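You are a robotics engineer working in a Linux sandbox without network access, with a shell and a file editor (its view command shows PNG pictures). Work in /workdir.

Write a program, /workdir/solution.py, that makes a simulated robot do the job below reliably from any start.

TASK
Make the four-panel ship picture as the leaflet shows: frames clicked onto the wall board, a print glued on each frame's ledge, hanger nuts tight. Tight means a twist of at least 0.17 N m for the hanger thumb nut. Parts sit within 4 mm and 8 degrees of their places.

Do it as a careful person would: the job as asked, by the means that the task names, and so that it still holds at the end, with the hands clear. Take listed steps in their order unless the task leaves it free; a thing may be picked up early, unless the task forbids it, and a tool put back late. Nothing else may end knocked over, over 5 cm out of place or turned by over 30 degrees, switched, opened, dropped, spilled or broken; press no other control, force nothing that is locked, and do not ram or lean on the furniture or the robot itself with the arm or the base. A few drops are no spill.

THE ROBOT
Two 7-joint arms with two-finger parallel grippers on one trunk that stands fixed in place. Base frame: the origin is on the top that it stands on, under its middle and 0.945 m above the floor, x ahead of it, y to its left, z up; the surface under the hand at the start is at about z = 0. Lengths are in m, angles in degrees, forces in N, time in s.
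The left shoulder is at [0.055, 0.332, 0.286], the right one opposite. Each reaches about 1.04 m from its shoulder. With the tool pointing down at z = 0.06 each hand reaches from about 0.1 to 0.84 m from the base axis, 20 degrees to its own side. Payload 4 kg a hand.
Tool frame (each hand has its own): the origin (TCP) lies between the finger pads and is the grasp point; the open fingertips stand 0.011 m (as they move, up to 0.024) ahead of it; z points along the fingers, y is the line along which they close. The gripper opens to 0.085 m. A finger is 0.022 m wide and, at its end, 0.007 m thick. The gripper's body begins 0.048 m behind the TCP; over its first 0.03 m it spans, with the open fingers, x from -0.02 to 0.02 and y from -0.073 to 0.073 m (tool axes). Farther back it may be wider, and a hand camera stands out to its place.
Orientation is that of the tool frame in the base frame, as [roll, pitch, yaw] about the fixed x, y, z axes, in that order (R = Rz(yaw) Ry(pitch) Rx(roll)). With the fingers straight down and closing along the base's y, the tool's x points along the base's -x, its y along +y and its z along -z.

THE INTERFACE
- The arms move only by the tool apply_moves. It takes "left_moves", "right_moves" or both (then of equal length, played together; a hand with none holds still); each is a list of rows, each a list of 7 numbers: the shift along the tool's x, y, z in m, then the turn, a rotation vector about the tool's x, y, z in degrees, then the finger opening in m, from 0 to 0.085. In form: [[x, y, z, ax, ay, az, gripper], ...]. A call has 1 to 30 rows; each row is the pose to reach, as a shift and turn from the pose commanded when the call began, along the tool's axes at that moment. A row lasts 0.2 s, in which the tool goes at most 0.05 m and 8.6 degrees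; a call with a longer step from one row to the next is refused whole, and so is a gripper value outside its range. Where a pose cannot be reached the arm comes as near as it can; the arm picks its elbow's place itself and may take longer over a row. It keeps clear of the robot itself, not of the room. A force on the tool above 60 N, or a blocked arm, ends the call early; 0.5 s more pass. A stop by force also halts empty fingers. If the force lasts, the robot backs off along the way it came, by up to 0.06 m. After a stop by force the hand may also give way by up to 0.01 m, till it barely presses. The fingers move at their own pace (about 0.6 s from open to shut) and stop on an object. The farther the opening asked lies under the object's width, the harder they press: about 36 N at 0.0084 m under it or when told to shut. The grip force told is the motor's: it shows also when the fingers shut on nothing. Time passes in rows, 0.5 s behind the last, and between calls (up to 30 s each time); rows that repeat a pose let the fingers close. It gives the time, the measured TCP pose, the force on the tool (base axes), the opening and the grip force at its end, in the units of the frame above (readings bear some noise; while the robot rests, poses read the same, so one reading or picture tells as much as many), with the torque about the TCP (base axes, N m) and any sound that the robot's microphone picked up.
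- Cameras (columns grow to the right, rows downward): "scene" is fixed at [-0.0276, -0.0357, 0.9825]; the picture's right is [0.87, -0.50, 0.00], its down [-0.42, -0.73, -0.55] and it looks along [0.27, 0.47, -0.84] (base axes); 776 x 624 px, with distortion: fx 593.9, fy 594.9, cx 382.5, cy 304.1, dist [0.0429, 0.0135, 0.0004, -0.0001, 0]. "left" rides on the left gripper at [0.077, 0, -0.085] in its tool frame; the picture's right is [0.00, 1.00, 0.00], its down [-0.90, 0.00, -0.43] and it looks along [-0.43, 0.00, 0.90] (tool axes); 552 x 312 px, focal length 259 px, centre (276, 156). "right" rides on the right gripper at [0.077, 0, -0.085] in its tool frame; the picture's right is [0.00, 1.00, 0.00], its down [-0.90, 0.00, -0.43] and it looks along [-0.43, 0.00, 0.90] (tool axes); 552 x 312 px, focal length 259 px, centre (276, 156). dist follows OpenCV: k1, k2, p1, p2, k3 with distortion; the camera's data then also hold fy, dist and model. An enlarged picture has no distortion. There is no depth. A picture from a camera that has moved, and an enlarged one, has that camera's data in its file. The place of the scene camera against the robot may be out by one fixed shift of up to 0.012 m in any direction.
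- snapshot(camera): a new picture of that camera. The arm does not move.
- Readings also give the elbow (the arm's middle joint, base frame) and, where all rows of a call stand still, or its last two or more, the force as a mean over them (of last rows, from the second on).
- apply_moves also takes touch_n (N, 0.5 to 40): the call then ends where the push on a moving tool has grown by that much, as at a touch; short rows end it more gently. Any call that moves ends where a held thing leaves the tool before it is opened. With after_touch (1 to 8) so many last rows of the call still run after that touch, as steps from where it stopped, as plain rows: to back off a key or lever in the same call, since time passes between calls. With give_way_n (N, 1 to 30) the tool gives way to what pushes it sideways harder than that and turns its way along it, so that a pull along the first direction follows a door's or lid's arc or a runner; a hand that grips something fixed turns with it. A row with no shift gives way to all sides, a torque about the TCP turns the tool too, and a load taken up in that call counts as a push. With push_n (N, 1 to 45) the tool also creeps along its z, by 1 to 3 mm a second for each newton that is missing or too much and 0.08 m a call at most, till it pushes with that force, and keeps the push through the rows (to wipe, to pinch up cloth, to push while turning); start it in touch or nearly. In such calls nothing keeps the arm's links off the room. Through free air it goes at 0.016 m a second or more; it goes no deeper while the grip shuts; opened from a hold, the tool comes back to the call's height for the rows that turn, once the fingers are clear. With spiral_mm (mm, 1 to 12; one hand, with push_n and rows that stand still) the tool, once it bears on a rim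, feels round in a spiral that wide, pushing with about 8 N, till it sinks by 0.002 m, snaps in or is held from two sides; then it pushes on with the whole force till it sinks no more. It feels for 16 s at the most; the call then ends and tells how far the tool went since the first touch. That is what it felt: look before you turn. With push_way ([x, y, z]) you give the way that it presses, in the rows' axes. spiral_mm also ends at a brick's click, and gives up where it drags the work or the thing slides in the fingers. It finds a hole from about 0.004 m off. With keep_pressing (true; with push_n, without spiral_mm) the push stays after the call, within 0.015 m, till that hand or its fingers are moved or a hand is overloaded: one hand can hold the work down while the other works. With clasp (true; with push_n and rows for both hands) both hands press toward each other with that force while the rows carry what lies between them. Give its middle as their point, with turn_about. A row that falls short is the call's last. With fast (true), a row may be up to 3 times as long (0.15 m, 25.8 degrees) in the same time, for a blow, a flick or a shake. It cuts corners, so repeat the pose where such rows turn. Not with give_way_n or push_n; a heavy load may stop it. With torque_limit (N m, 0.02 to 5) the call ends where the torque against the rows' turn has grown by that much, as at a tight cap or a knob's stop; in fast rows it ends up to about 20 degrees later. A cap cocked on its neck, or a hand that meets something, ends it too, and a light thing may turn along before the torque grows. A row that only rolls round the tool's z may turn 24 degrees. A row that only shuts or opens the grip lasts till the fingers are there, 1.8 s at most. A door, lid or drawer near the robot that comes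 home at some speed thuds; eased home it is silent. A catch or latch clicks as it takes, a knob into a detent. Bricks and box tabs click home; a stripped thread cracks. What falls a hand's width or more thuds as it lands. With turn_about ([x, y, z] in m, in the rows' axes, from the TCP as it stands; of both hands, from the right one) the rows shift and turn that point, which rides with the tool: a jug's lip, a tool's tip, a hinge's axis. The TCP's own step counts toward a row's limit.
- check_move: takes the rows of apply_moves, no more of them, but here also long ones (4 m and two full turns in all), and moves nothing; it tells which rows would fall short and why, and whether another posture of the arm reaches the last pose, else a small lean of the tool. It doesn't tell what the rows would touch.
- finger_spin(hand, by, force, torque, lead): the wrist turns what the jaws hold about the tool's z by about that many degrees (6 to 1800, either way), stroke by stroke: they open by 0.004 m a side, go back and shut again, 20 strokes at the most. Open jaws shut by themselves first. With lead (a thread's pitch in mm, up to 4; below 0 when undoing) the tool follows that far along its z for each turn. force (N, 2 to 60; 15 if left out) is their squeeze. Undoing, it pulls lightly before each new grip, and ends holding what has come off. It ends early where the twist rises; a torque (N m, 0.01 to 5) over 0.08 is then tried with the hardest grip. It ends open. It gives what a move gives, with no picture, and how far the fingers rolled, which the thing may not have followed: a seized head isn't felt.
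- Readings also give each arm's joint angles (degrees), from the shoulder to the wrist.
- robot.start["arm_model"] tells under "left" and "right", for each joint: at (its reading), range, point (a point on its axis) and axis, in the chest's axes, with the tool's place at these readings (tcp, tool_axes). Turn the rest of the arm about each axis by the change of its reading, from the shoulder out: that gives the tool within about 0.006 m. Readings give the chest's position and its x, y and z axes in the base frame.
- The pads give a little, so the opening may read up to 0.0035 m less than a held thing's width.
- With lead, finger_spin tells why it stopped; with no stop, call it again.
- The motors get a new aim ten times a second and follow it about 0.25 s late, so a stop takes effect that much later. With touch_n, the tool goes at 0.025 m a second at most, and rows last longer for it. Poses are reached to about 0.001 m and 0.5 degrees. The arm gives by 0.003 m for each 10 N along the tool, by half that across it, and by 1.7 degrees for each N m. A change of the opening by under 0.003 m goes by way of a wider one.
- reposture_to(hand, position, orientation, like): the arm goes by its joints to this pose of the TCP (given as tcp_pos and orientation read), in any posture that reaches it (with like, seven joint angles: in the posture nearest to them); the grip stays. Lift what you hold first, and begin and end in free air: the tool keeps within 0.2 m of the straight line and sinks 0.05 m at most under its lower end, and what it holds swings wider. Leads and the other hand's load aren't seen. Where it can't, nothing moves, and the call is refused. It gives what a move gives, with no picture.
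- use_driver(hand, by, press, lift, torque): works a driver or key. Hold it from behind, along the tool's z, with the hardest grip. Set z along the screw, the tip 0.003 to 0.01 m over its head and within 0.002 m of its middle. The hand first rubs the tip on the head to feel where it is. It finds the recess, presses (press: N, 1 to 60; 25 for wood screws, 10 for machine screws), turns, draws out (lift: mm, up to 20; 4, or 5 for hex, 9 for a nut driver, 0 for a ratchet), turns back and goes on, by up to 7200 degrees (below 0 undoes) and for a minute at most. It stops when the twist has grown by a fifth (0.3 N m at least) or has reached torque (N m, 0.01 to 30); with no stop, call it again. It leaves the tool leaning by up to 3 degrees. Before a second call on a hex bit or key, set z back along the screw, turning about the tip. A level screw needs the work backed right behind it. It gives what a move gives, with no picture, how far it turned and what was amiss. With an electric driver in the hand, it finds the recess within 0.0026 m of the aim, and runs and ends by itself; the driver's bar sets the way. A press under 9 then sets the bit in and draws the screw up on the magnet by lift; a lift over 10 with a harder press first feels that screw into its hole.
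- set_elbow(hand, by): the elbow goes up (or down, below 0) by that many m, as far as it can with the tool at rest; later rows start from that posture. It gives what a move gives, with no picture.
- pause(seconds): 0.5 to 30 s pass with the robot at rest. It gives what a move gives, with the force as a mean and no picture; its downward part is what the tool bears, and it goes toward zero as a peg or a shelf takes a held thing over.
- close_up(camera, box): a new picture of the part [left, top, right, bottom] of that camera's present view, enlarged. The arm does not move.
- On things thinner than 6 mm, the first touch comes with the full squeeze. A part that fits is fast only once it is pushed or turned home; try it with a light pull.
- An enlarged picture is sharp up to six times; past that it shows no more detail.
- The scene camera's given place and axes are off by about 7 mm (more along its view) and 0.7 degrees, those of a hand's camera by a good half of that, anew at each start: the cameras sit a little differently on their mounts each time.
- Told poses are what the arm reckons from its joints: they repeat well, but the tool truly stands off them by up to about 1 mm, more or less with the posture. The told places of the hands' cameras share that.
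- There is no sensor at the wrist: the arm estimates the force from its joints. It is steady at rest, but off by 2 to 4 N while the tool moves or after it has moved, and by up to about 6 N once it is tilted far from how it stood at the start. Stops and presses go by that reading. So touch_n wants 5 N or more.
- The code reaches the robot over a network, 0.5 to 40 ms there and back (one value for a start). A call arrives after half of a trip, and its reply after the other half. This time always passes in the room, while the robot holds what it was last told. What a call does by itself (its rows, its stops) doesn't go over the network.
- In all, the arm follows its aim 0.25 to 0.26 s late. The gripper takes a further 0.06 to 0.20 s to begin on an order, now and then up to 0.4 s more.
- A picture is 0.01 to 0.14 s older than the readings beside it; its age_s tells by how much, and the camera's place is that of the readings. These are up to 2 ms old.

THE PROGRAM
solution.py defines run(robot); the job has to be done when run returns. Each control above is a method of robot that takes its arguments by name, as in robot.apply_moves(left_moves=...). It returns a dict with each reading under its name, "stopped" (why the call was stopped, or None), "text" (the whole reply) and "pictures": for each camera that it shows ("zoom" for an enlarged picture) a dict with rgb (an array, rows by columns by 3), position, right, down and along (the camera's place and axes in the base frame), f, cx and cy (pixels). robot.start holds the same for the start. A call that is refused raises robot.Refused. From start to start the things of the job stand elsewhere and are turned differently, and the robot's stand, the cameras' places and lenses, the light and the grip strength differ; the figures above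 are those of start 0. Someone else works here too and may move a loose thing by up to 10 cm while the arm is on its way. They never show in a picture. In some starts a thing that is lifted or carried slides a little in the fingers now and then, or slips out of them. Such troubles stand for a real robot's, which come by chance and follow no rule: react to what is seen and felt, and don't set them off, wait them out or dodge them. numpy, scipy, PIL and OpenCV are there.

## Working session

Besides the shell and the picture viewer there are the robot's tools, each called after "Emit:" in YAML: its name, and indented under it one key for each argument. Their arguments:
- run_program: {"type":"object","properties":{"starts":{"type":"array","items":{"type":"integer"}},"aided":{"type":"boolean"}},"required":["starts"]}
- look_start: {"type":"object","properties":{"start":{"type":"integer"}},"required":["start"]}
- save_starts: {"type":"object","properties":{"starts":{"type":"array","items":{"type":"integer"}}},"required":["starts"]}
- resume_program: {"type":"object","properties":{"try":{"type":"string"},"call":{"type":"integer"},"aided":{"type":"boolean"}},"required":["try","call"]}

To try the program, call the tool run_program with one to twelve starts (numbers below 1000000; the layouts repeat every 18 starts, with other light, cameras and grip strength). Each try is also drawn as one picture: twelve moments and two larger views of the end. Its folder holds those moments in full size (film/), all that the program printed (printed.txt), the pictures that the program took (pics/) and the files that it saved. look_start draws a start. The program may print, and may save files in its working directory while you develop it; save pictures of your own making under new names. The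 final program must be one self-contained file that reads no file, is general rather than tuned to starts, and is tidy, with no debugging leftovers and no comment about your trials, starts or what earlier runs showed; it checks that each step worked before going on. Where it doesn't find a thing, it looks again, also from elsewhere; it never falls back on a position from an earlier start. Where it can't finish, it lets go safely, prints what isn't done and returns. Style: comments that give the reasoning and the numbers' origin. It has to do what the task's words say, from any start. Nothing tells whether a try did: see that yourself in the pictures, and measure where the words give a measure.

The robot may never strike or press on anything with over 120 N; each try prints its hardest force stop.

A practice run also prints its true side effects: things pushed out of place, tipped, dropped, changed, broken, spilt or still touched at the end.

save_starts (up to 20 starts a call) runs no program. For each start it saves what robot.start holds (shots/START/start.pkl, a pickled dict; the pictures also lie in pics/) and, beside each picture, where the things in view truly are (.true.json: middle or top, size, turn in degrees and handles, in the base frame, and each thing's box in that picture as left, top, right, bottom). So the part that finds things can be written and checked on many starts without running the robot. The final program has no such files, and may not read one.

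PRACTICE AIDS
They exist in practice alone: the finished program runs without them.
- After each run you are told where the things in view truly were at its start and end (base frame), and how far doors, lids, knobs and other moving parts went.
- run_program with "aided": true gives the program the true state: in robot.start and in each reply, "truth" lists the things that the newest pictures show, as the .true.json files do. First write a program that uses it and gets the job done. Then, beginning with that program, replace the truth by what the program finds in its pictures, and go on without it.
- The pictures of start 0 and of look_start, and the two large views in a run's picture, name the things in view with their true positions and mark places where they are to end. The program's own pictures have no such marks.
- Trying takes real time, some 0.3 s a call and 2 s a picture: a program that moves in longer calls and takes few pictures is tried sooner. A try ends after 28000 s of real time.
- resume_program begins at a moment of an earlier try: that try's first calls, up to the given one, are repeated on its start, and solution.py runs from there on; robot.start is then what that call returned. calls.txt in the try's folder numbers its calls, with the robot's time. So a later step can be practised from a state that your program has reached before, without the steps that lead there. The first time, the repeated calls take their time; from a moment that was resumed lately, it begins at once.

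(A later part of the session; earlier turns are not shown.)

Emit:
run_program:
  starts: [220,223,210,217,222,227,57,74]
  aided: true

```text
start 220: the program ran to its end; ended at 647 s after 337 calls; force stops 0; side effects: none; picture: runs/047_start220/film.png
truly, at the start (base frame, m): wall board middle [0.268, 0.5, 0.015], turned -90.0 degrees; rock print middle [0.395, 0.146, 0.021], turned -87.0 degrees; bow print middle [0.232, 0.139, 0.021], turned -87.0 degrees; stern print middle [0.399, 0.057, 0.021], turned -87.0 degrees; wave print middle [0.236, 0.049, 0.021], turned -87.0 degrees; brass wall hanger middle [0.107, 0.683, 0.002], turned 120.0 degrees; brass wall hanger middle [0.1, 0.978, 0.002], turned -106.0 degrees; small box frame middle [0.058, 0.783, 0.011], turned -86.0 degrees; small box frame middle [0.149, 0.884, 0.011], turned -91.0 degrees; small box frame middle [0.416, 0.806, 0.011], turned 85.0 degrees; small box frame middle [0.372, 0.947, 0.011], turned -113.0 degrees; hanger thumb nut middle [0.05, 0.476, 0.007], turned -96.0 degrees; hanger thumb nut middle [0.234, 0.254, 0.007], turned -53.0 degrees; ship picture leaflet middle [0.491, 0.495, 0.133], turned -90.0 degrees; print rest middle [0.315, 0.098, 0.009], turned -87.0 degrees; small glue bottle middle [0.346, 0.243, 0.063], turned -98.0 degrees
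truly, at the end (base frame, m): wall board middle [0.268, 0.5, 0.015], turned -90.0 degrees; rock print middle [0.249, 0.634, 0.034], turned -90.0 degrees; bow print middle [0.25, 0.546, 0.034], turned -90.0 degrees; stern print middle [0.25, 0.456, 0.034], turned -90.0 degrees; wave print middle [0.247, 0.368, 0.036], turned -90.0 degrees; brass wall hanger middle [0.107, 0.683, 0.002], turned 120.0 degrees; brass wall hanger middle [0.1, 0.978, 0.002], turned -106.0 degrees; small box frame middle [0.25, 0.545, 0.025], turned -90.0 degrees; small box frame middle [0.25, 0.456, 0.025], turned -90.0 degrees; small box frame middle [0.25, 0.634, 0.025], turned 90.0 degrees; small box frame middle [0.25, 0.367, 0.025], turned 90.0 degrees; hanger thumb nut middle [0.05, 0.476, 0.007], turned -96.0 degrees; hanger thumb nut middle [0.234, 0.254, 0.007], turned -53.0 degrees; hanger rest middle [0.27, 0.732, 0.005], turned 0.0 degrees; ship picture leaflet middle [0.491, 0.495, 0.133], turned -90.0 degrees
truly, parts that move: second turn button turns from 0 (shut) to 110 (open) degrees: 0 at the start, 0 to 0 on the way, 0 at the end; fourth turn button turns from 0 (shut) to 110 (open) degrees: 0 at the start, 0 to 0 on the way, 0 at the end; first turn button turns from 0 (shut) to 110 (open) degrees: 0 at the start, 0 to 0 on the way, 0 at the end; sixth turn button turns from 0 (shut) to 110 (open) degrees: 0 at the start, 0 to 0 on the way, 0 at the end; fifth turn button turns from 0 (shut) to 110 (open) degrees: 0 at the start, 0 to 0 on the way, 0 at the end; third turn button turns from 0 (shut) to 110 (open) degrees: 0 at the start, 0 to 0 on the way, 0 at the end

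start 223: the program ran to its end; ended at 653 s after 341 calls; force stops 0; side effects: none; picture: runs/047_start223/film.png
truly, at the start (base frame, m): wall board middle [0.298, 0.486, 0.015], turned 89.0 degrees; rock print middle [0.481, 0.169, 0.021], turned -90.0 degrees; bow print middle [0.317, 0.17, 0.021], turned -90.0 degrees; stern print middle [0.481, 0.079, 0.021], turned -90.0 degrees; wave print middle [0.317, 0.08, 0.021], turned -90.0 degrees; brass wall hanger middle [0.161, 0.737, 0.002], turned -17.0 degrees; brass wall hanger middle [0.133, 0.614, 0.002], turned -26.0 degrees; small box frame middle [0.28, 0.817, 0.011], turned -88.0 degrees; small box frame middle [0.102, 0.915, 0.011], turned -111.0 degrees; small box frame middle [0.47, 0.848, 0.011], turned -82.0 degrees; small box frame middle [0.442, 1.011, 0.011], turned -125.0 degrees; hanger thumb nut middle [0.281, 0.249, 0.007], turned -11.0 degrees; fifth turn button middle [0.415, -0.137, 0.026], turned to 0.0 degrees (shut 0.0, open 110.0); fourth turn button middle [0.336, -0.137, 0.026], turned to 0.0 degrees (shut 0.0, open 110.0); print rest middle [0.399, 0.124, 0.009], turned -90.0 degrees; long walnut moulding middle [0.365, -0.139, 0.011], turned 0.0 degrees
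truly, at the end (base frame, m): wall board middle [0.298, 0.486, 0.015], turned 89.0 degrees; rock print middle [0.312, 0.352, 0.036], turned 89.0 degrees; bow print middle [0.318, 0.44, 0.036], turned 89.0 degrees; stern print middle [0.316, 0.529, 0.034], turned 89.0 degrees; wave print middle [0.318, 0.618, 0.034], turned 90.0 degrees; brass wall hanger middle [0.161, 0.737, 0.002], turned -17.0 degrees; brass wall hanger middle [0.133, 0.614, 0.002], turned -26.0 degrees; small box frame middle [0.314, 0.352, 0.025], turned -91.0 degrees; small box frame middle [0.317, 0.53, 0.025], turned -91.0 degrees; small box frame middle [0.315, 0.441, 0.025], turned 89.0 degrees; small box frame middle [0.318, 0.619, 0.025], turned -90.0 degrees; hanger thumb nut middle [0.281, 0.249, 0.007], turned -11.0 degrees; hanger rest middle [0.32, 0.732, 0.005], turned 0.0 degrees
truly, parts that move: fifth turn button turns from 0 (shut) to 110 (open) degrees: 0 at the start, 0 to 0 on the way, 0 at the end; fourth turn button turns from 0 (shut) to 110 (open) degrees: 0 at the start, 0 to 0 on the way, 0 at the end; second turn button turns from 0 (shut) to 110 (open) degrees: 0 at the start, 0 to 0 on the way, 0 at the end; first turn button turns from 0 (shut) to 110 (open) degrees: 0 at the start, 0 to 0 on the way, 0 at the end; sixth turn button turns from 0 (shut) to 110 (open) degrees: 0 at the start, 0 to 0 on the way, 0 at the end; third turn button turns from 0 (shut) to 110 (open) degrees: 0 at the start, 0 to 0 on the way, 0 at the end

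start 210: the program ran to its end; ended at 712 s after 338 calls; force stops 0; side effects: none; picture: runs/047_start210/film.png
truly, at the start (base frame, m): wall board middle [0.213, -0.089, 0.015], turned -85.0 degrees; rock print middle [0.453, -0.419, 0.021], turned -90.0 degrees; bow print middle [0.289, -0.42, 0.021], turned -90.0 degrees; stern print middle [0.454, -0.509, 0.021], turned -90.0 degrees; wave print middle [0.29, -0.51, 0.021], turned -90.0 degrees; brass wall hanger middle [0.289, 0.282, 0.002], turned 90.0 degrees; brass wall hanger middle [0.336, 0.135, 0.012], turned -92.0 degrees; small box frame middle [0.123, 0.172, 0.011], turned -99.0 degrees; small box frame middle [0.207, 0.361, 0.011], turned -80.0 degrees; small box frame middle [0.43, 0.216, 0.011], turned -83.0 degrees; small box frame middle [0.492, 0.358, 0.011], turned -1.0 degrees; hanger thumb nut middle [0.052, -0.252, 0.007], turned -155.0 degrees; hanger thumb nut middle [0.472, -0.599, 0.007], turned 156.0 degrees; ship picture leaflet middle [0.533, -0.113, 0.133], turned -87.0 degrees; fifth turn button middle [0.415, -0.737, 0.026], turned to 0.0 degrees (shut 0.0, open 110.0); print rest middle [0.371, -0.464, 0.009], turned -90.0 degrees
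truly, at the end (base frame, m): wall board middle [0.213, -0.089, 0.015], turned -85.0 degrees; rock print middle [0.184, 0.043, 0.034], turned -85.0 degrees; bow print middle [0.191, -0.048, 0.034], turned -85.0 degrees; stern print middle [0.2, -0.135, 0.034], turned -85.0 degrees; wave print middle [0.207, -0.224, 0.034], turned -84.0 degrees; brass wall hanger middle [0.289, 0.282, 0.002], turned 90.0 degrees; small box frame middle [0.183, 0.042, 0.025], turned -85.0 degrees; small box frame middle [0.199, -0.135, 0.025], turned -85.0 degrees; small box frame middle [0.191, -0.046, 0.025], turned -85.0 degrees; small box frame middle [0.207, -0.224, 0.025], turned -85.0 degrees; hanger thumb nut middle [0.052, -0.252, 0.007], turned -155.0 degrees; hanger thumb nut middle [0.472, -0.599, 0.007], turned 156.0 degrees; print rest middle [0.371, -0.464, 0.009], turned -90.0 degrees; long walnut moulding middle [0.365, -0.739, 0.011], turned 0.0 degrees
truly, parts that move: fifth turn button turns from 0 (shut) to 110 (open) degrees: 0 at the start, 0 to 0 on the way, 0 at the end; fourth turn button turns from 0 (shut) to 110 (open) degrees: 0 at the start, 0 to 0 on the way, 0 at the end

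start 217: the program ran to its end; ended at 620 s after 316 calls; force stops 0; side effects: none; picture: runs/047_start217/film.png
truly, at the start (base frame, m): wall board middle [0.309, 0.459, 0.015], turned -89.0 degrees; rock print middle [0.395, 0.125, 0.021], turned -93.0 degrees; bow print middle [0.231, 0.133, 0.021], turned -93.0 degrees; stern print middle [0.39, 0.035, 0.021], turned -93.0 degrees; wave print middle [0.226, 0.044, 0.021], turned -93.0 degrees; brass wall hanger middle [0.069, 0.732, 0.002], turned 105.0 degrees; brass wall hanger middle [0.347, 0.691, 0.012], turned 125.0 degrees; small box frame middle [0.28, 0.767, 0.011], turned -88.0 degrees; small box frame middle [0.182, 0.932, 0.011], turned -27.0 degrees; small box frame middle [0.494, 0.778, 0.011], turned -88.0 degrees; small box frame middle [0.497, 0.914, 0.011], turned -100.0 degrees; hanger thumb nut middle [0.239, 0.216, 0.007], turned -174.0 degrees; hanger thumb nut middle [0.136, 0.243, 0.007], turned -21.0 degrees; ship picture leaflet middle [0.534, 0.44, 0.133], turned -93.0 degrees; hanger rest middle [0.32, 0.682, 0.005], turned 0.0 degrees; print rest middle [0.31, 0.084, 0.009], turned -93.0 degrees
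truly, at the end (base frame, m): wall board middle [0.309, 0.46, 0.015], turned -89.0 degrees; rock print middle [0.289, 0.593, 0.034], turned -89.0 degrees; bow print middle [0.29, 0.503, 0.034], turned -89.0 degrees; stern print middle [0.291, 0.415, 0.034], turned -89.0 degrees; wave print middle [0.292, 0.326, 0.034], turned -89.0 degrees; brass wall hanger middle [0.069, 0.732, 0.002], turned 105.0 degrees; brass wall hanger middle [0.347, 0.691, 0.012], turned 125.0 degrees; small box frame middle [0.289, 0.593, 0.025], turned -89.0 degrees; small box frame middle [0.292, 0.415, 0.025], turned 91.0 degrees; small box frame middle [0.29, 0.504, 0.025], turned 91.0 degrees; small box frame middle [0.293, 0.326, 0.025], turned 91.0 degrees; hanger thumb nut middle [0.239, 0.216, 0.007], turned -174.0 degrees; hanger thumb nut middle [0.136, 0.243, 0.007], turned -21.0 degrees; hanger rest middle [0.32, 0.682, 0.005], turned 0.0 degrees
truly, parts that move: second turn button turns from 0 (shut) to 110 (open) degrees: 0 at the start, 0 to 0 on the way, 0 at the end; sixth turn button turns from 0 (shut) to 110 (open) degrees: 0 at the start, 0 to 0 on the way, 0 at the end; third turn button turns from 0 (shut) to 110 (open) degrees: 0 at the start, 0 to 0 on the way, 0 at the end; fourth turn button turns from 0 (shut) to 110 (open) degrees: 0 at the start, 0 to 0 on the way, 0 at the end

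start 222: the program ran to its end; ended at 679 s after 341 calls; force stops 0; side effects: none; picture: runs/047_start222/film.png
truly, at the start (base frame, m): wall board middle [0.18, 0.545, 0.015], turned -180.0 degrees; rock print middle [0.34, 0.162, 0.021], turned -95.0 degrees; bow print middle [0.176, 0.176, 0.021], turned -95.0 degrees; stern print middle [0.332, 0.072, 0.021], turned -95.0 degrees; wave print middle [0.169, 0.086, 0.021], turned -95.0 degrees; brass wall hanger middle [0.176, 0.692, 0.012], turned 99.0 degrees; brass wall hanger middle [0.238, 0.786, 0.002], turned -102.0 degrees; small box frame middle [0.097, 0.794, 0.011], turned -92.0 degrees; small box frame middle [0.182, 0.967, 0.011], turned -173.0 degrees; small box frame middle [0.438, 0.826, 0.011], turned -84.0 degrees; small box frame middle [0.326, 0.986, 0.011], turned 154.0 degrees; hanger thumb nut middle [0.209, 0.382, 0.007], turned 50.0 degrees; hanger thumb nut middle [0.259, 0.295, 0.007], turned -168.0 degrees; print rest middle [0.254, 0.124, 0.009], turned -95.0 degrees; hanger rest middle [0.243, 0.71, 0.005], turned 11.0 degrees; small glue bottle middle [0.336, 0.289, 0.063], turned -71.0 degrees
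truly, at the end (base frame, m): wall board middle [0.18, 0.545, 0.015], turned -180.0 degrees; rock print middle [0.313, 0.563, 0.034], turned 179.0 degrees; bow print middle [0.225, 0.563, 0.034], turned 180.0 degrees; stern print middle [0.136, 0.563, 0.034], turned -179.0 degrees; wave print middle [0.048, 0.562, 0.034], turned -180.0 degrees; brass wall hanger middle [0.176, 0.692, 0.012], turned 99.0 degrees; brass wall hanger middle [0.238, 0.786, 0.002], turned -102.0 degrees; small box frame middle [0.225, 0.563, 0.025], turned 180.0 degrees; small box frame middle [0.136, 0.563, 0.025], turned 0.0 degrees; small box frame middle [0.314, 0.563, 0.025], turned 180.0 degrees; small box frame middle [0.047, 0.562, 0.025], turned 0.0 degrees; hanger thumb nut middle [0.209, 0.382, 0.007], turned 50.0 degrees; hanger thumb nut middle [0.259, 0.295, 0.007], turned -168.0 degrees; hanger rest middle [0.243, 0.71, 0.005], turned 11.0 degrees; ship picture leaflet middle [0.486, 0.466, 0.133], turned -88.0 degrees
truly, parts that move: second turn button turns from 0 (shut) to 110 (open) degrees: 0 at the start, 0 to 0 on the way, 0 at the end; sixth turn button turns from 0 (shut) to 110 (open) degrees: 0 at the start, 0 to 0 on the way, 0 at the end; fifth turn button turns from 0 (shut) to 110 (open) degrees: 0 at the start, 0 to 0 on the way, 0 at the end; fourth turn button turns from 0 (shut) to 110 (open) degrees: 0 at the start, 0 to 0 on the way, 0 at the end; third turn button turns from 0 (shut) to 110 (open) degrees: 0 at the start, 0 to 0 on the way, 0 at the end

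start 227: the program ran to its end; ended at 948 s after 461 calls; force stops 0; side effects: none; picture: runs/047_start227/film.png
truly, at the start (base frame, m): wall board middle [0.222, 0.515, 0.015], turned 1.0 degrees; rock print middle [0.429, 0.165, 0.021], turned -91.0 degrees; bow print middle [0.265, 0.168, 0.021], turned -91.0 degrees; stern print middle [0.427, 0.075, 0.021], turned -91.0 degrees; wave print middle [0.263, 0.078, 0.021], turned -91.0 degrees; brass wall hanger middle [0.224, 0.731, 0.008], turned -77.0 degrees; brass wall hanger middle [0.182, 0.673, 0.002], turned 114.0 degrees; small box frame middle [0.241, 0.814, 0.011], turned 77.0 degrees; small box frame middle [0.242, 0.98, 0.011], turned 103.0 degrees; small box frame middle [0.452, 0.819, 0.011], turned -97.0 degrees; small box frame middle [0.486, 0.982, 0.011], turned 40.0 degrees; hanger thumb nut middle [0.362, 0.34, 0.007], turned -137.0 degrees; hanger thumb nut middle [0.361, -0.053, 0.007], turned -164.0 degrees; print rest middle [0.346, 0.122, 0.009], turned -91.0 degrees; fifth turn button middle [0.415, -0.137, 0.026], turned to 0.0 degrees (shut 0.0, open 110.0); fourth turn button middle [0.336, -0.137, 0.026], turned to 0.0 degrees (shut 0.0, open 110.0)
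truly, at the end (base frame, m): wall board middle [0.222, 0.516, 0.015], turned 0.0 degrees; rock print middle [0.089, 0.497, 0.034], turned 0.0 degrees; bow print middle [0.177, 0.497, 0.034], turned 0.0 degrees; stern print middle [0.266, 0.497, 0.034], turned 1.0 degrees; wave print middle [0.355, 0.498, 0.034], turned 1.0 degrees; brass wall hanger middle [0.224, 0.731, 0.008], turned -77.0 degrees; brass wall hanger middle [0.182, 0.673, 0.002], turned 114.0 degrees; small box frame middle [0.088, 0.496, 0.025], turned -180.0 degrees; small box frame middle [0.266, 0.498, 0.025], turned 0.0 degrees; small box frame middle [0.177, 0.497, 0.025], turned -179.0 degrees; small box frame middle [0.355, 0.499, 0.025], turned 0.0 degrees; hanger thumb nut middle [0.362, 0.34, 0.007], turned -137.0 degrees; hanger thumb nut middle [0.361, -0.053, 0.007], turned -164.0 degrees; small glue bottle middle [0.401, 0.829, 0.019], turned -108.0 degrees; hanger rest middle [0.32, 0.732, 0.005], turned 0.0 degrees; ship picture leaflet middle [0.532, 0.509, 0.133], turned -93.0 degrees
truly, parts that move: fifth turn button turns from 0 (shut) to 110 (open) degrees: 0 at the start, 0 to 0 on the way, 0 at the end; fourth turn button turns from 0 (shut) to 110 (open) degrees: 0 at the start, 0 to 0 on the way, 0 at the end; second turn button turns from 0 (shut) to 110 (open) degrees: 0 at the start, 0 to 0 on the way, 0 at the end; sixth turn button turns from 0 (shut) to 110 (open) degrees: 0 at the start, 0 to 0 on the way, 0 at the end

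start 57: the program ran to its end; ended at 825 s after 351 calls; force stops 0; side effects: none; picture: runs/047_start57/film.png
truly, at the start (base frame, m): wall board middle [0.318, 0.5, 0.015], turned -90.0 degrees; rock print middle [0.457, 0.175, 0.021], turned -90.0 degrees; bow print middle [0.293, 0.175, 0.021], turned -90.0 degrees; stern print middle [0.457, 0.085, 0.021], turned -90.0 degrees; wave print middle [0.293, 0.085, 0.021], turned -90.0 degrees; brass wall hanger middle [0.165, 0.423, 0.002], turned 51.0 degrees; brass wall hanger middle [0.104, 0.593, 0.002], turned 149.0 degrees; small box frame middle [0.264, 0.807, 0.011], turned -87.0 degrees; small box frame middle [0.306, 0.961, 0.011], turned 26.0 degrees; small box frame middle [0.507, 0.838, 0.011], turned -86.0 degrees; small box frame middle [0.488, 1.007, 0.011], turned 15.0 degrees; hanger thumb nut middle [0.34, -0.017, 0.007], turned 88.0 degrees; hanger thumb nut middle [0.427, 0.263, 0.007], turned 22.0 degrees; print rest middle [0.375, 0.13, 0.009], turned -90.0 degrees; fourth turn button middle [0.336, -0.137, 0.026], turned to 0.0 degrees (shut 0.0, open 110.0); fifth turn button middle [0.415, -0.137, 0.026], turned to 0.0 degrees (shut 0.0, open 110.0)
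truly, at the end (base frame, m): wall board middle [0.318, 0.5, 0.015], turned -90.0 degrees; rock print middle [0.457, 0.175, 0.021], turned -90.0 degrees; bow print middle [0.293, 0.175, 0.021], turned -90.0 degrees; stern print middle [0.457, 0.085, 0.021], turned -90.0 degrees; wave print middle [0.293, 0.085, 0.021], turned -90.0 degrees; brass wall hanger middle [0.165, 0.423, 0.002], turned 51.0 degrees; brass wall hanger middle [0.412, 0.62, 0.016], turned -90.0 degrees; small box frame middle [0.264, 0.807, 0.011], turned -87.0 degrees; small box frame middle [0.507, 0.838, 0.011], turned -86.0 degrees; hanger thumb nut middle [0.34, -0.017, 0.007], turned 88.0 degrees; hanger thumb nut middle [0.408, 0.62, 0.025], turned 82.0 degrees; hanger rest middle [0.32, 0.732, 0.005], turned 0.0 degrees
truly, parts that move: fourth turn button turns from 0 (shut) to 110 (open) degrees: 0 at the start, 0 to 0 on the way, 0 at the end; fifth turn button turns from 0 (shut) to 110 (open) degrees: 0 at the start, 0 to 0 on the way, 0 at the end; second turn button turns from 0 (shut) to 110 (open) degrees: 0 at the start, 0 to 0 on the way, 0 at the end; first turn button turns from 0 (shut) to 110 (open) degrees: 0 at the start, 0 to 0 on the way, 0 at the end; sixth turn button turns from 0 (shut) to 110 (open) degrees: 0 at the start, 0 to 0 on the way, 0 at the end; third turn button turns from 0 (shut) to 110 (open) degrees: 0 at the start, 0 to 0 on the way, 0 at the end

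start 74: the program ran to its end; ended at 847 s after 336 calls; force stops 0; side effects: none; picture: runs/047_start74/film.png
truly, at the start (base frame, m): wall board middle [0.32, 0.505, 0.015], turned -90.0 degrees; rock print middle [0.418, 0.19, 0.021], turned -90.0 degrees; bow print middle [0.254, 0.189, 0.021], turned -90.0 degrees; stern print middle [0.418, 0.1, 0.021], turned -90.0 degrees; wave print middle [0.254, 0.099, 0.021], turned -90.0 degrees; brass wall hanger middle [0.149, 0.482, 0.002], turned -67.0 degrees; brass wall hanger middle [0.095, 0.55, 0.002], turned 156.0 degrees; small box frame middle [0.279, 0.84, 0.011], turned -86.0 degrees; small box frame middle [0.354, 1.006, 0.011], turned 179.0 degrees; small box frame middle [0.509, 0.814, 0.011], turned -116.0 degrees; small box frame middle [0.499, 0.992, 0.011], turned 136.0 degrees; hanger thumb nut middle [0.152, 0.398, 0.007], turned 135.0 degrees; hanger thumb nut middle [0.14, 0.035, 0.007], turned -109.0 degrees; fifth turn button middle [0.415, -0.137, 0.026], turned to 0.0 degrees (shut 0.0, open 110.0); fourth turn button middle [0.336, -0.137, 0.026], turned to 0.0 degrees (shut 0.0, open 110.0); print rest middle [0.336, 0.144, 0.009], turned -90.0 degrees
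truly, at the end (base frame, m): wall board middle [0.319, 0.503, 0.015], turned -90.0 degrees; bow print middle [0.254, 0.189, 0.021], turned -90.0 degrees; stern print middle [0.418, 0.1, 0.021], turned -90.0 degrees; wave print middle [0.254, 0.099, 0.021], turned -90.0 degrees; brass wall hanger middle [0.413, 0.622, 0.016], turned -91.0 degrees; brass wall hanger middle [0.095, 0.55, 0.002], turned 156.0 degrees; small box frame middle [0.279, 0.84, 0.011], turned -86.0 degrees; small box frame middle [0.354, 1.006, 0.011], turned 179.0 degrees; small box frame middle [0.509, 0.814, 0.011], turned -116.0 degrees; small box frame middle [0.499, 0.992, 0.011], turned 136.0 degrees; hanger thumb nut middle [0.409, 0.622, 0.025], turned 21.0 degrees; hanger rest middle [0.32, 0.732, 0.005], turned 0.0 degrees
truly, parts that move: fifth turn button turns from 0 (shut) to 110 (open) degrees: 0 at the start, 0 to 0 on the way, 0 at the end; fourth turn button turns from 0 (shut) to 110 (open) degrees: 0 at the start, 0 to 0 on the way, 0 at the end; second turn button turns from 0 (shut) to 110 (open) degrees: 0 at the start, 0 to 0 on the way, 0 at the end; sixth turn button turns from 0 (shut) to 110 (open) degrees: 0 at the start, 0 to 0 on the way, 0 at the end; third turn button turns from 0 (shut) to 110 (open) degrees: 0 at the start, 0 to 0 on the way, 0 at the end
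```

```bash
cd /workdir; f(){ awk "/STEP $2 /,/STEP $(($2+1)) /" runs/047_start$1/log.txt | awk '/~board_by_mark/{p=1} p' | grep -v "repost\|close_up\|snapshot\|reach_for" | uniq | sed 's/ tz=.*q=/ q=/; s/\["stopped.*/STOP/' | tail -n +7 | cut -c1-175; }; f 223 5; echo; f 220 11
```

```text
  #169 l t=369 apply_ 1r[-0.0, 0.0, 0.0, 0.0, 0.0, 0.0, 54.0]  p=[480.2, 169.0, 31.9] f=[2.7, -0.9, 0.4] w=58.0 gf=17.6 q=[17, 38, -10, 117, 39, 18, 119] 
  #170 l t=370 apply_ 3r[-12.5, 0.0, -58.7, 0.0, 0.0, 0.0, 54.0]  p=[480.0, 169.2, 92.3] f=[1.2, -1.0, -1.7] w=58.0 gf=16.8 q=[11, 31, -18, 114, 32, 28, 127] 
    ~see_load print n=101 share=0.94/0.76 d=[-0.0, -0.8, 0.4] r=[-0.2, -0.0, 0.0] | vs truth [-0.2, -0.7, 0.6] yaw 0.4 tilt 0/0
  #175 l t=384 apply_ 11r[8.8, -1.3, 39.4, -0.0, -0.0, -0.1, 54.0] {'touch_n': 6} p=[314.1, 351.7, 64.4] f=[0.5, -0.7, -1.7] w=58.0 gf=17.4 q=[-4, 28, 1, 129, 1, 35, 4] 
  #176 l t=387 apply_ 10r[2.9, -0.0, 13.7, -0.0, -0.0, -0.0, 54.0] {'touch_n': 6} p=[314.3, 351.6, 57.6] f=[0.3, -1.1, 0.1] w=58.0 gf=18.0 q=[-4, 29, 1, 130, 1, 33, 4] STOP
    ~see_load print n=101 share=0.99/0.87 d=[0.1, -0.4, 0.1] r=[-0.1, 0.2, -0.1] | vs truth [-0.2, -0.2, 0.3] yaw 0.3 tilt 0/0
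    ~centre print n=101 share=0.99/0.87 d=[0.1, -0.4, 0.1] r=[-0.1, 0.2, -0.1] | vs truth [-0.2, -0.2, 0.3] yaw 0.3 tilt 0/0
    ~centre frame n=87 share=0.98/0.72 d=[-0.2, 1.6, -0.0] r=[0.0, -0.0, -0.1] | vs truth [-1.5, -0.2, 0.2] yaw 0.3 tilt 0/0
    ~INTO centre [-0.03  1.19] 0.02
  #178 l t=388 apply_ 1r[-2.2, -0.5, -5.1, -0.0, 0.1, -0.0, 54.0]  p=[312.8, 352.4, 62.8] f=[1.0, -1.8, -1.5] w=58.0 gf=17.3 q=[-4, 28, 1, 130, 1, 34, 4] 
  #179 l t=389 apply_ 9r[2.5, 0.0, 11.7, 0.0, 0.0, -0.0, 54.0] {'touch_n': 6} p=[313.0, 352.4, 57.3] f=[0.5, -2.2, 0.6] w=58.0 gf=17.2 q=[-4, 29, 1, 130, 1, 33, 4] STOP
    ~see_load print n=101 share=0.99/0.87 d=[0.1, -0.4, 0.1] r=[-0.1, 0.1, -0.1] | vs truth [-0.1, 0.5, 0.4] yaw 0.3 tilt 0/0
    ~centre print n=101 share=0.99/0.87 d=[0.1, -0.4, 0.1] r=[-0.1, 0.1, -0.1] | vs truth [-0.1, 0.5, 0.4] yaw 0.3 tilt 0/0
    ~centre frame n=99 share=0.75/0.56 d=[0.0, -0.8, 0.0] r=[0.0, 0.0, -0.2] | vs truth [0.9, -0.0, 0.1] yaw 0.3 tilt 0/0
    ~INTO centre [-0.49 -2.12] -0.08
  #181 l t=390 apply_ 1r[1.1, 0.9, -6.2, 0.0, 0.1, 0.1, 54.0]  p=[315.9, 351.8, 63.0] f=[0.3, -1.9, -0.8] w=58.0 gf=17.3 q=[-4, 28, 1, 129, 1, 35, 4] 
  #182 l t=392 apply_ 9r[2.5, 0.0, 11.7, -0.0, 0.0, -0.0, 54.0] {'touch_n': 6} p=[315.9, 351.6, 57.2] f=[2.1, -0.8, 2.1] w=58.0 gf=17.4 q=[-4, 29, 1, 129, 1, 34, 4] STOP
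    ~see_load print n=101 share=0.97/0.86 d=[0.1, -0.3, 0.0] r=[-0.0, 0.2, -0.1] | vs truth [-0.4, -0.5, 0.6] yaw 0.3 tilt 0/0
    ~centre print n=101 share=0.97/0.86 d=[0.1, -0.3, 0.0] r=[-0.0, 0.2, -0.1] | vs truth [-0.4, -0.5, 0.6] yaw 0.3 tilt 0/0
    ~centre frame n=87 share=0.90/0.69 d=[-0.5, 0.1, 0.0] r=[0.0, 0.0, -0.1] | vs truth [-0.0, -0.5, 0.2] yaw 0.3 tilt 0/0
    ~INTO centre [0.   1.59] -0.03
  #184 l t=393 apply_ 1r[-3.3, 0.1, -5.2, 0.0, 0.1, 0.1, 54.0]  p=[314.3, 351.8, 63.0] f=[1.9, -1.5, -0.5] w=58.0 gf=17.0 q=[-4, 28, 1, 130, 1, 34, 4] 
  #185 l t=395 apply_ 8r[2.5, -0.0, 11.7, 0.0, 0.0, -0.0, 54.0] {'touch_n': 6} p=[313.9, 351.5, 57.3] f=[0.5, -1.4, -1.3] w=58.0 gf=16.6 q=[-4, 29, 1, 130, 1, 33, 4] STOP
    ~see_load print n=101 share=0.99/0.89 d=[0.1, -0.5, 0.1] r=[-0.2, 0.2, -0.1] | vs truth [-0.3, -0.1, 0.4] yaw 0.3 tilt 1/0
    ~centre print n=101 share=0.99/0.89 d=[0.1, -0.5, 0.1] r=[-0.2, 0.2, -0.1] | vs truth [-0.3, -0.1, 0.4] yaw 0.3 tilt 1/0
    ~centre frame n=87 share=0.96/0.72 d=[-0.2, 1.7, 0.0] r=[0.0, 0.0, -0.1] | vs truth [-1.7, -0.2, 0.1] yaw 0.3 tilt 0/0
    ~INTO centre [-0.08  1.2 ] -0.01
  #187 l t=396 apply_ 1r[-2.5, 0.1, -5.2, 0.0, -0.4, 0.1, 54.0]  p=[312.5, 351.4, 62.9] f=[0.6, -1.0, -1.9] w=58.0 gf=17.4 q=[-3, 28, 1, 130, 2, 34, 3] 
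  #188 l t=398 apply_ 8r[2.5, 0.0, 11.7, -0.0, 0.0, 0.0, 54.0] {'touch_n': 6} p=[312.4, 352.2, 57.5] f=[-1.5, -1.1, 0.5] w=58.0 gf=17.6 q=[-4, 29, 1, 130, 1, 33, 4] STOP
  #189 l t=399 apply_ 1r[-0.0, 0.0, -0.0, 0.0, 0.0, -0.0, 63.0]  p=[312.3, 352.2, 57.4] f=[-1.7, -1.6, 0.2] w=63.2 gf=0.1 q=[-4, 29, 1, 130, 1, 33, 4] 
  #190 l t=400 apply_ 3r[0.0, 0.0, -80.0, 0.0, 0.0, -0.0, 63.0]  p=[328.9, 351.6, 136.2] f=[-0.1, 1.8, -0.7] w=63.2 gf=0.1 q=[-4, 19, 0, 122, 1, 51, 4] 
    ~inspect rock print from [314, 351, 34] True | vs truth [-0.4, -0.0, 2.5] yaw 0.3 tilt 0/2
STEP 6 press the rock print call 192 t 0

  #289 l t=565 apply_ 1r[-0.0, 0.0, 0.0, 0.0, 0.0, -0.0, 54.0]  p=[237.7, 49.4, 32.5] f=[1.0, 1.2, 0.0] w=58.1 gf=19.0 q=[47, 36, -3, 121, -15, 31, -38] 
  #290 l t=566 apply_ 3r[-12.5, 0.0, -58.7, 0.0, 0.0, -0.0, 54.0]  p=[237.8, 49.9, 92.1] f=[1.2, 0.9, 1.0] w=58.1 gf=18.5 q=[48, 28, -1, 119, -13, 42, -41] 
    ~see_load print n=100 share=0.97/0.80 d=[0.3, -1.0, -0.2] r=[-0.0, -0.2, 0.1] | vs truth [-0.5, 0.7, -0.4] yaw -0.0 tilt 1/1
  #295 l t=575 apply_ 11r[10.5, -0.5, 38.9, 0.3, 0.0, 0.4, 54.0] {'touch_n': 6} p=[252.3, 366.4, 65.3] f=[0.9, 1.9, -0.1] w=58.1 gf=19.3 q=[-20, 25, -15, 139, 16, 29, -9] 
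  #296 l t=578 apply_ 10r[2.9, 0.0, 13.7, -0.0, -0.0, 0.0, 54.0] {'touch_n': 6} p=[252.8, 366.4, 57.6] f=[0.5, 1.8, -0.3] w=58.1 gf=19.1 q=[-19, 27, -14, 140, 17, 27, -9] STOP
    ~see_load print n=101 share=0.88/0.69 d=[-0.3, -0.0, 0.3] r=[-0.2, -0.5, 0.1] | vs truth [2.5, 0.3, 1.8] yaw 0.4 tilt 1/1
    ~centre print n=101 share=0.88/0.69 d=[-0.3, -0.0, 0.3] r=[-0.2, -0.5, 0.1] | vs truth [2.5, 0.3, 1.8] yaw 0.4 tilt 1/1
    ~centre frame n=72 share=0.58/0.41 d=[1.3, -1.6, 0.0] r=[0.0, -0.0, 1.0] | vs truth [-0.4, -1.1, 1.4] yaw 0.5 tilt 1/0
    ~INTO centre [ 1.87 -2.87] 1.17
  #298 l t=578 apply_ 1r[-4.1, 1.9, -4.8, -0.2, -0.1, -1.3, 54.0]  p=[249.8, 364.6, 62.7] f=[1.3, 1.2, -0.5] w=58.1 gf=18.1 q=[-19, 26, -14, 140, 16, 28, -10] 
  #299 l t=580 apply_ 8r[2.5, 0.0, 11.7, 0.0, -0.0, 0.0, 54.0] {'touch_n': 6} p=[250.0, 364.2, 57.8] f=[1.7, 1.8, 0.6] w=58.1 gf=19.2 q=[-18, 26, -14, 140, 16, 27, -11] STOP
    ~see_load print n=100 share=0.98/0.84 d=[0.2, -0.1, 0.5] r=[0.3, -0.1, 0.1] | vs truth [0.1, -0.4, 0.1] yaw -0.3 tilt 2/2
    ~centre print n=100 share=0.98/0.84 d=[0.2, -0.1, 0.5] r=[0.3, -0.1, 0.1] | vs truth [0.1, -0.4, 0.1] yaw -0.3 tilt 2/2
    ~centre frame n=102 share=0.91/0.63 d=[0.9, -0.1, -0.0] r=[-0.0, -0.0, -0.1] | vs truth [0.0, -0.4, -0.0] yaw -0.7 tilt 2/0
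    ~INTO centre [-1.33  2.95] -1.37
  #301 l t=581 apply_ 1r[1.6, -1.7, -5.7, 0.2, 0.1, 1.5, 54.0]  p=[252.8, 366.6, 63.2] f=[1.9, 1.0, 0.3] w=58.1 gf=18.8 q=[-19, 26, -14, 139, 16, 29, -9] 
  #302 l t=582 apply_ 9r[2.5, 0.0, 11.7, -0.0, 0.0, -0.0, 54.0] {'touch_n': 6} p=[252.0, 366.6, 57.8] f=[2.6, 1.8, 2.0] w=58.1 gf=19.0 q=[-18, 27, -14, 140, 17, 28, -10] STOP
    ~see_load print n=100 share=0.96/0.84 d=[0.3, -0.9, -0.2] r=[-0.1, -0.0, 0.2] | vs truth [-0.4, -0.2, 0.1] yaw 0.2 tilt 2/2
    ~centre print n=100 share=0.96/0.84 d=[0.3, -0.9, -0.2] r=[-0.1, -0.0, 0.2] | vs truth [-0.4, -0.2, 0.1] yaw 0.2 tilt 2/2
    ~centre frame n=88 share=0.85/0.58 d=[0.8, -1.6, -0.0] r=[-0.0, -0.0, -0.1] | vs truth [-1.5, -0.4, 0.1] yaw -0.6 tilt 2/0
    ~INTO centre [ 0.91 -1.17] 0.2
  #304 l t=583 apply_ 1r[-1.5, 1.6, -5.0, -0.1, 0.2, -0.1, 54.0]  p=[251.3, 364.7, 63.0] f=[1.8, 1.4, 0.1] w=58.1 gf=18.5 q=[-19, 26, -15, 140, 16, 28, -9] 
  #305 l t=585 apply_ 9r[2.5, 0.0, 11.7, -0.0, 0.0, 0.0, 54.0] {'touch_n': 6} p=[251.7, 364.9, 57.7] f=[2.3, 0.6, 1.4] w=58.1 gf=19.3 q=[-19, 27, -14, 140, 17, 27, -9] STOP
    ~see_load print n=101 share=0.77/0.63 d=[0.2, 0.6, 0.8] r=[-0.2, -0.3, 0.3] | vs truth [2.5, -0.1, 1.5] yaw 0.1 tilt 1/1
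    ~centre print n=101 share=0.77/0.63 d=[0.2, 0.6, 0.8] r=[-0.2, -0.3, 0.3] | vs truth [2.5, -0.1, 1.5] yaw 0.1 tilt 1/1
    ~centre frame n=76 share=0.78/0.54 d=[0.4, -1.8, 0.0] r=[-0.0, -0.0, -0.1] | vs truth [-1.3, -0.2, 1.2] yaw -0.6 tilt 1/0
    ~INTO centre [-1.21 -2.5 ] 0.4
  #307 l t=586 apply_ 1r[-3.7, -1.4, -4.6, 0.1, -0.1, -0.6, 54.0]  p=[248.9, 366.3, 62.6] f=[2.3, -0.4, -1.3] w=58.1 gf=19.2 q=[-20, 25, -14, 140, 16, 28, -9] 
  #308 l t=588 apply_ 9r[2.5, 0.0, 11.7, 0.0, 0.0, 0.0, 54.0] {'touch_n': 6} p=[250.0, 365.9, 57.5] f=[2.4, -0.7, 0.0] w=58.1 gf=18.5 q=[-19, 26, -14, 140, 17, 27, -9] STOP
  #309 l t=589 apply_ 1r[0.0, 0.0, 0.0, -0.0, -0.0, -0.0, 63.0]  p=[249.3, 366.8, 57.4] f=[2.3, 0.0, -0.5] w=62.9 gf=0.2 q=[-18, 27, -13, 140, 17, 27, -10] 
  #310 l t=590 apply_ 3r[0.0, 0.0, -80.0, -0.0, -0.0, -0.0, 63.0]  p=[266.0, 365.7, 135.7] f=[1.8, 0.4, 0.1] w=62.9 gf=0.1 q=[-24, 14, -19, 132, 8, 47, -1] 
    ~inspect wave print from [249, 366, 34] True | vs truth [-1.3, -0.7, -5.4] yaw -1.4 tilt 20/2
PRINT glue on the wave print: the wave print does not sit in its place
  #313 l t=600 apply_ 4r[0.0, 0.0, 0.0, -0.0, 0.0, -0.0, 63.0]  p=[275.8, 410.6, 131.4] f=[1.4, 0.9, -0.5] w=62.9 gf=0.0 q=[-31, 17, -1, 129, -10, 49, 158] 
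  #314 r t=602 apply_ 4r[0.0, 0.0, 0.0, 0.0, 0.0, -0.0, 85.0]  p=[155.5, -589.5, 368.6] f=[0.0, 0.6, -1.1] w=85.2 gf=0.1 q=[-65, -5, 4, 100, 0, 85, 70] 
    ~<genexpr> board n=603 share=0.94/0.67 d=[0.7, -0.2, 0.0] r=[0.0, 0.0, -0.1] | vs truth [-0.6, -0.9, -8.0] yaw -0.3 tilt 0/0
    ~<genexpr> board n=614 share=0.94/0.67 d=[0.6, -0.2, 0.0] r=[0.0, 0.0, -0.1] | vs truth [-0.6, -0.8, -8.0] yaw -0.3 tilt 0/0
    ~seek wave print [0.246, 0.366, 0.031]
    ~inspect wave print from [246, 366, 31] True | vs truth [0.5, 1.5, 2.5] yaw 0.6 tilt 0/2
STEP 12 press the wave print call 318 t 0
```

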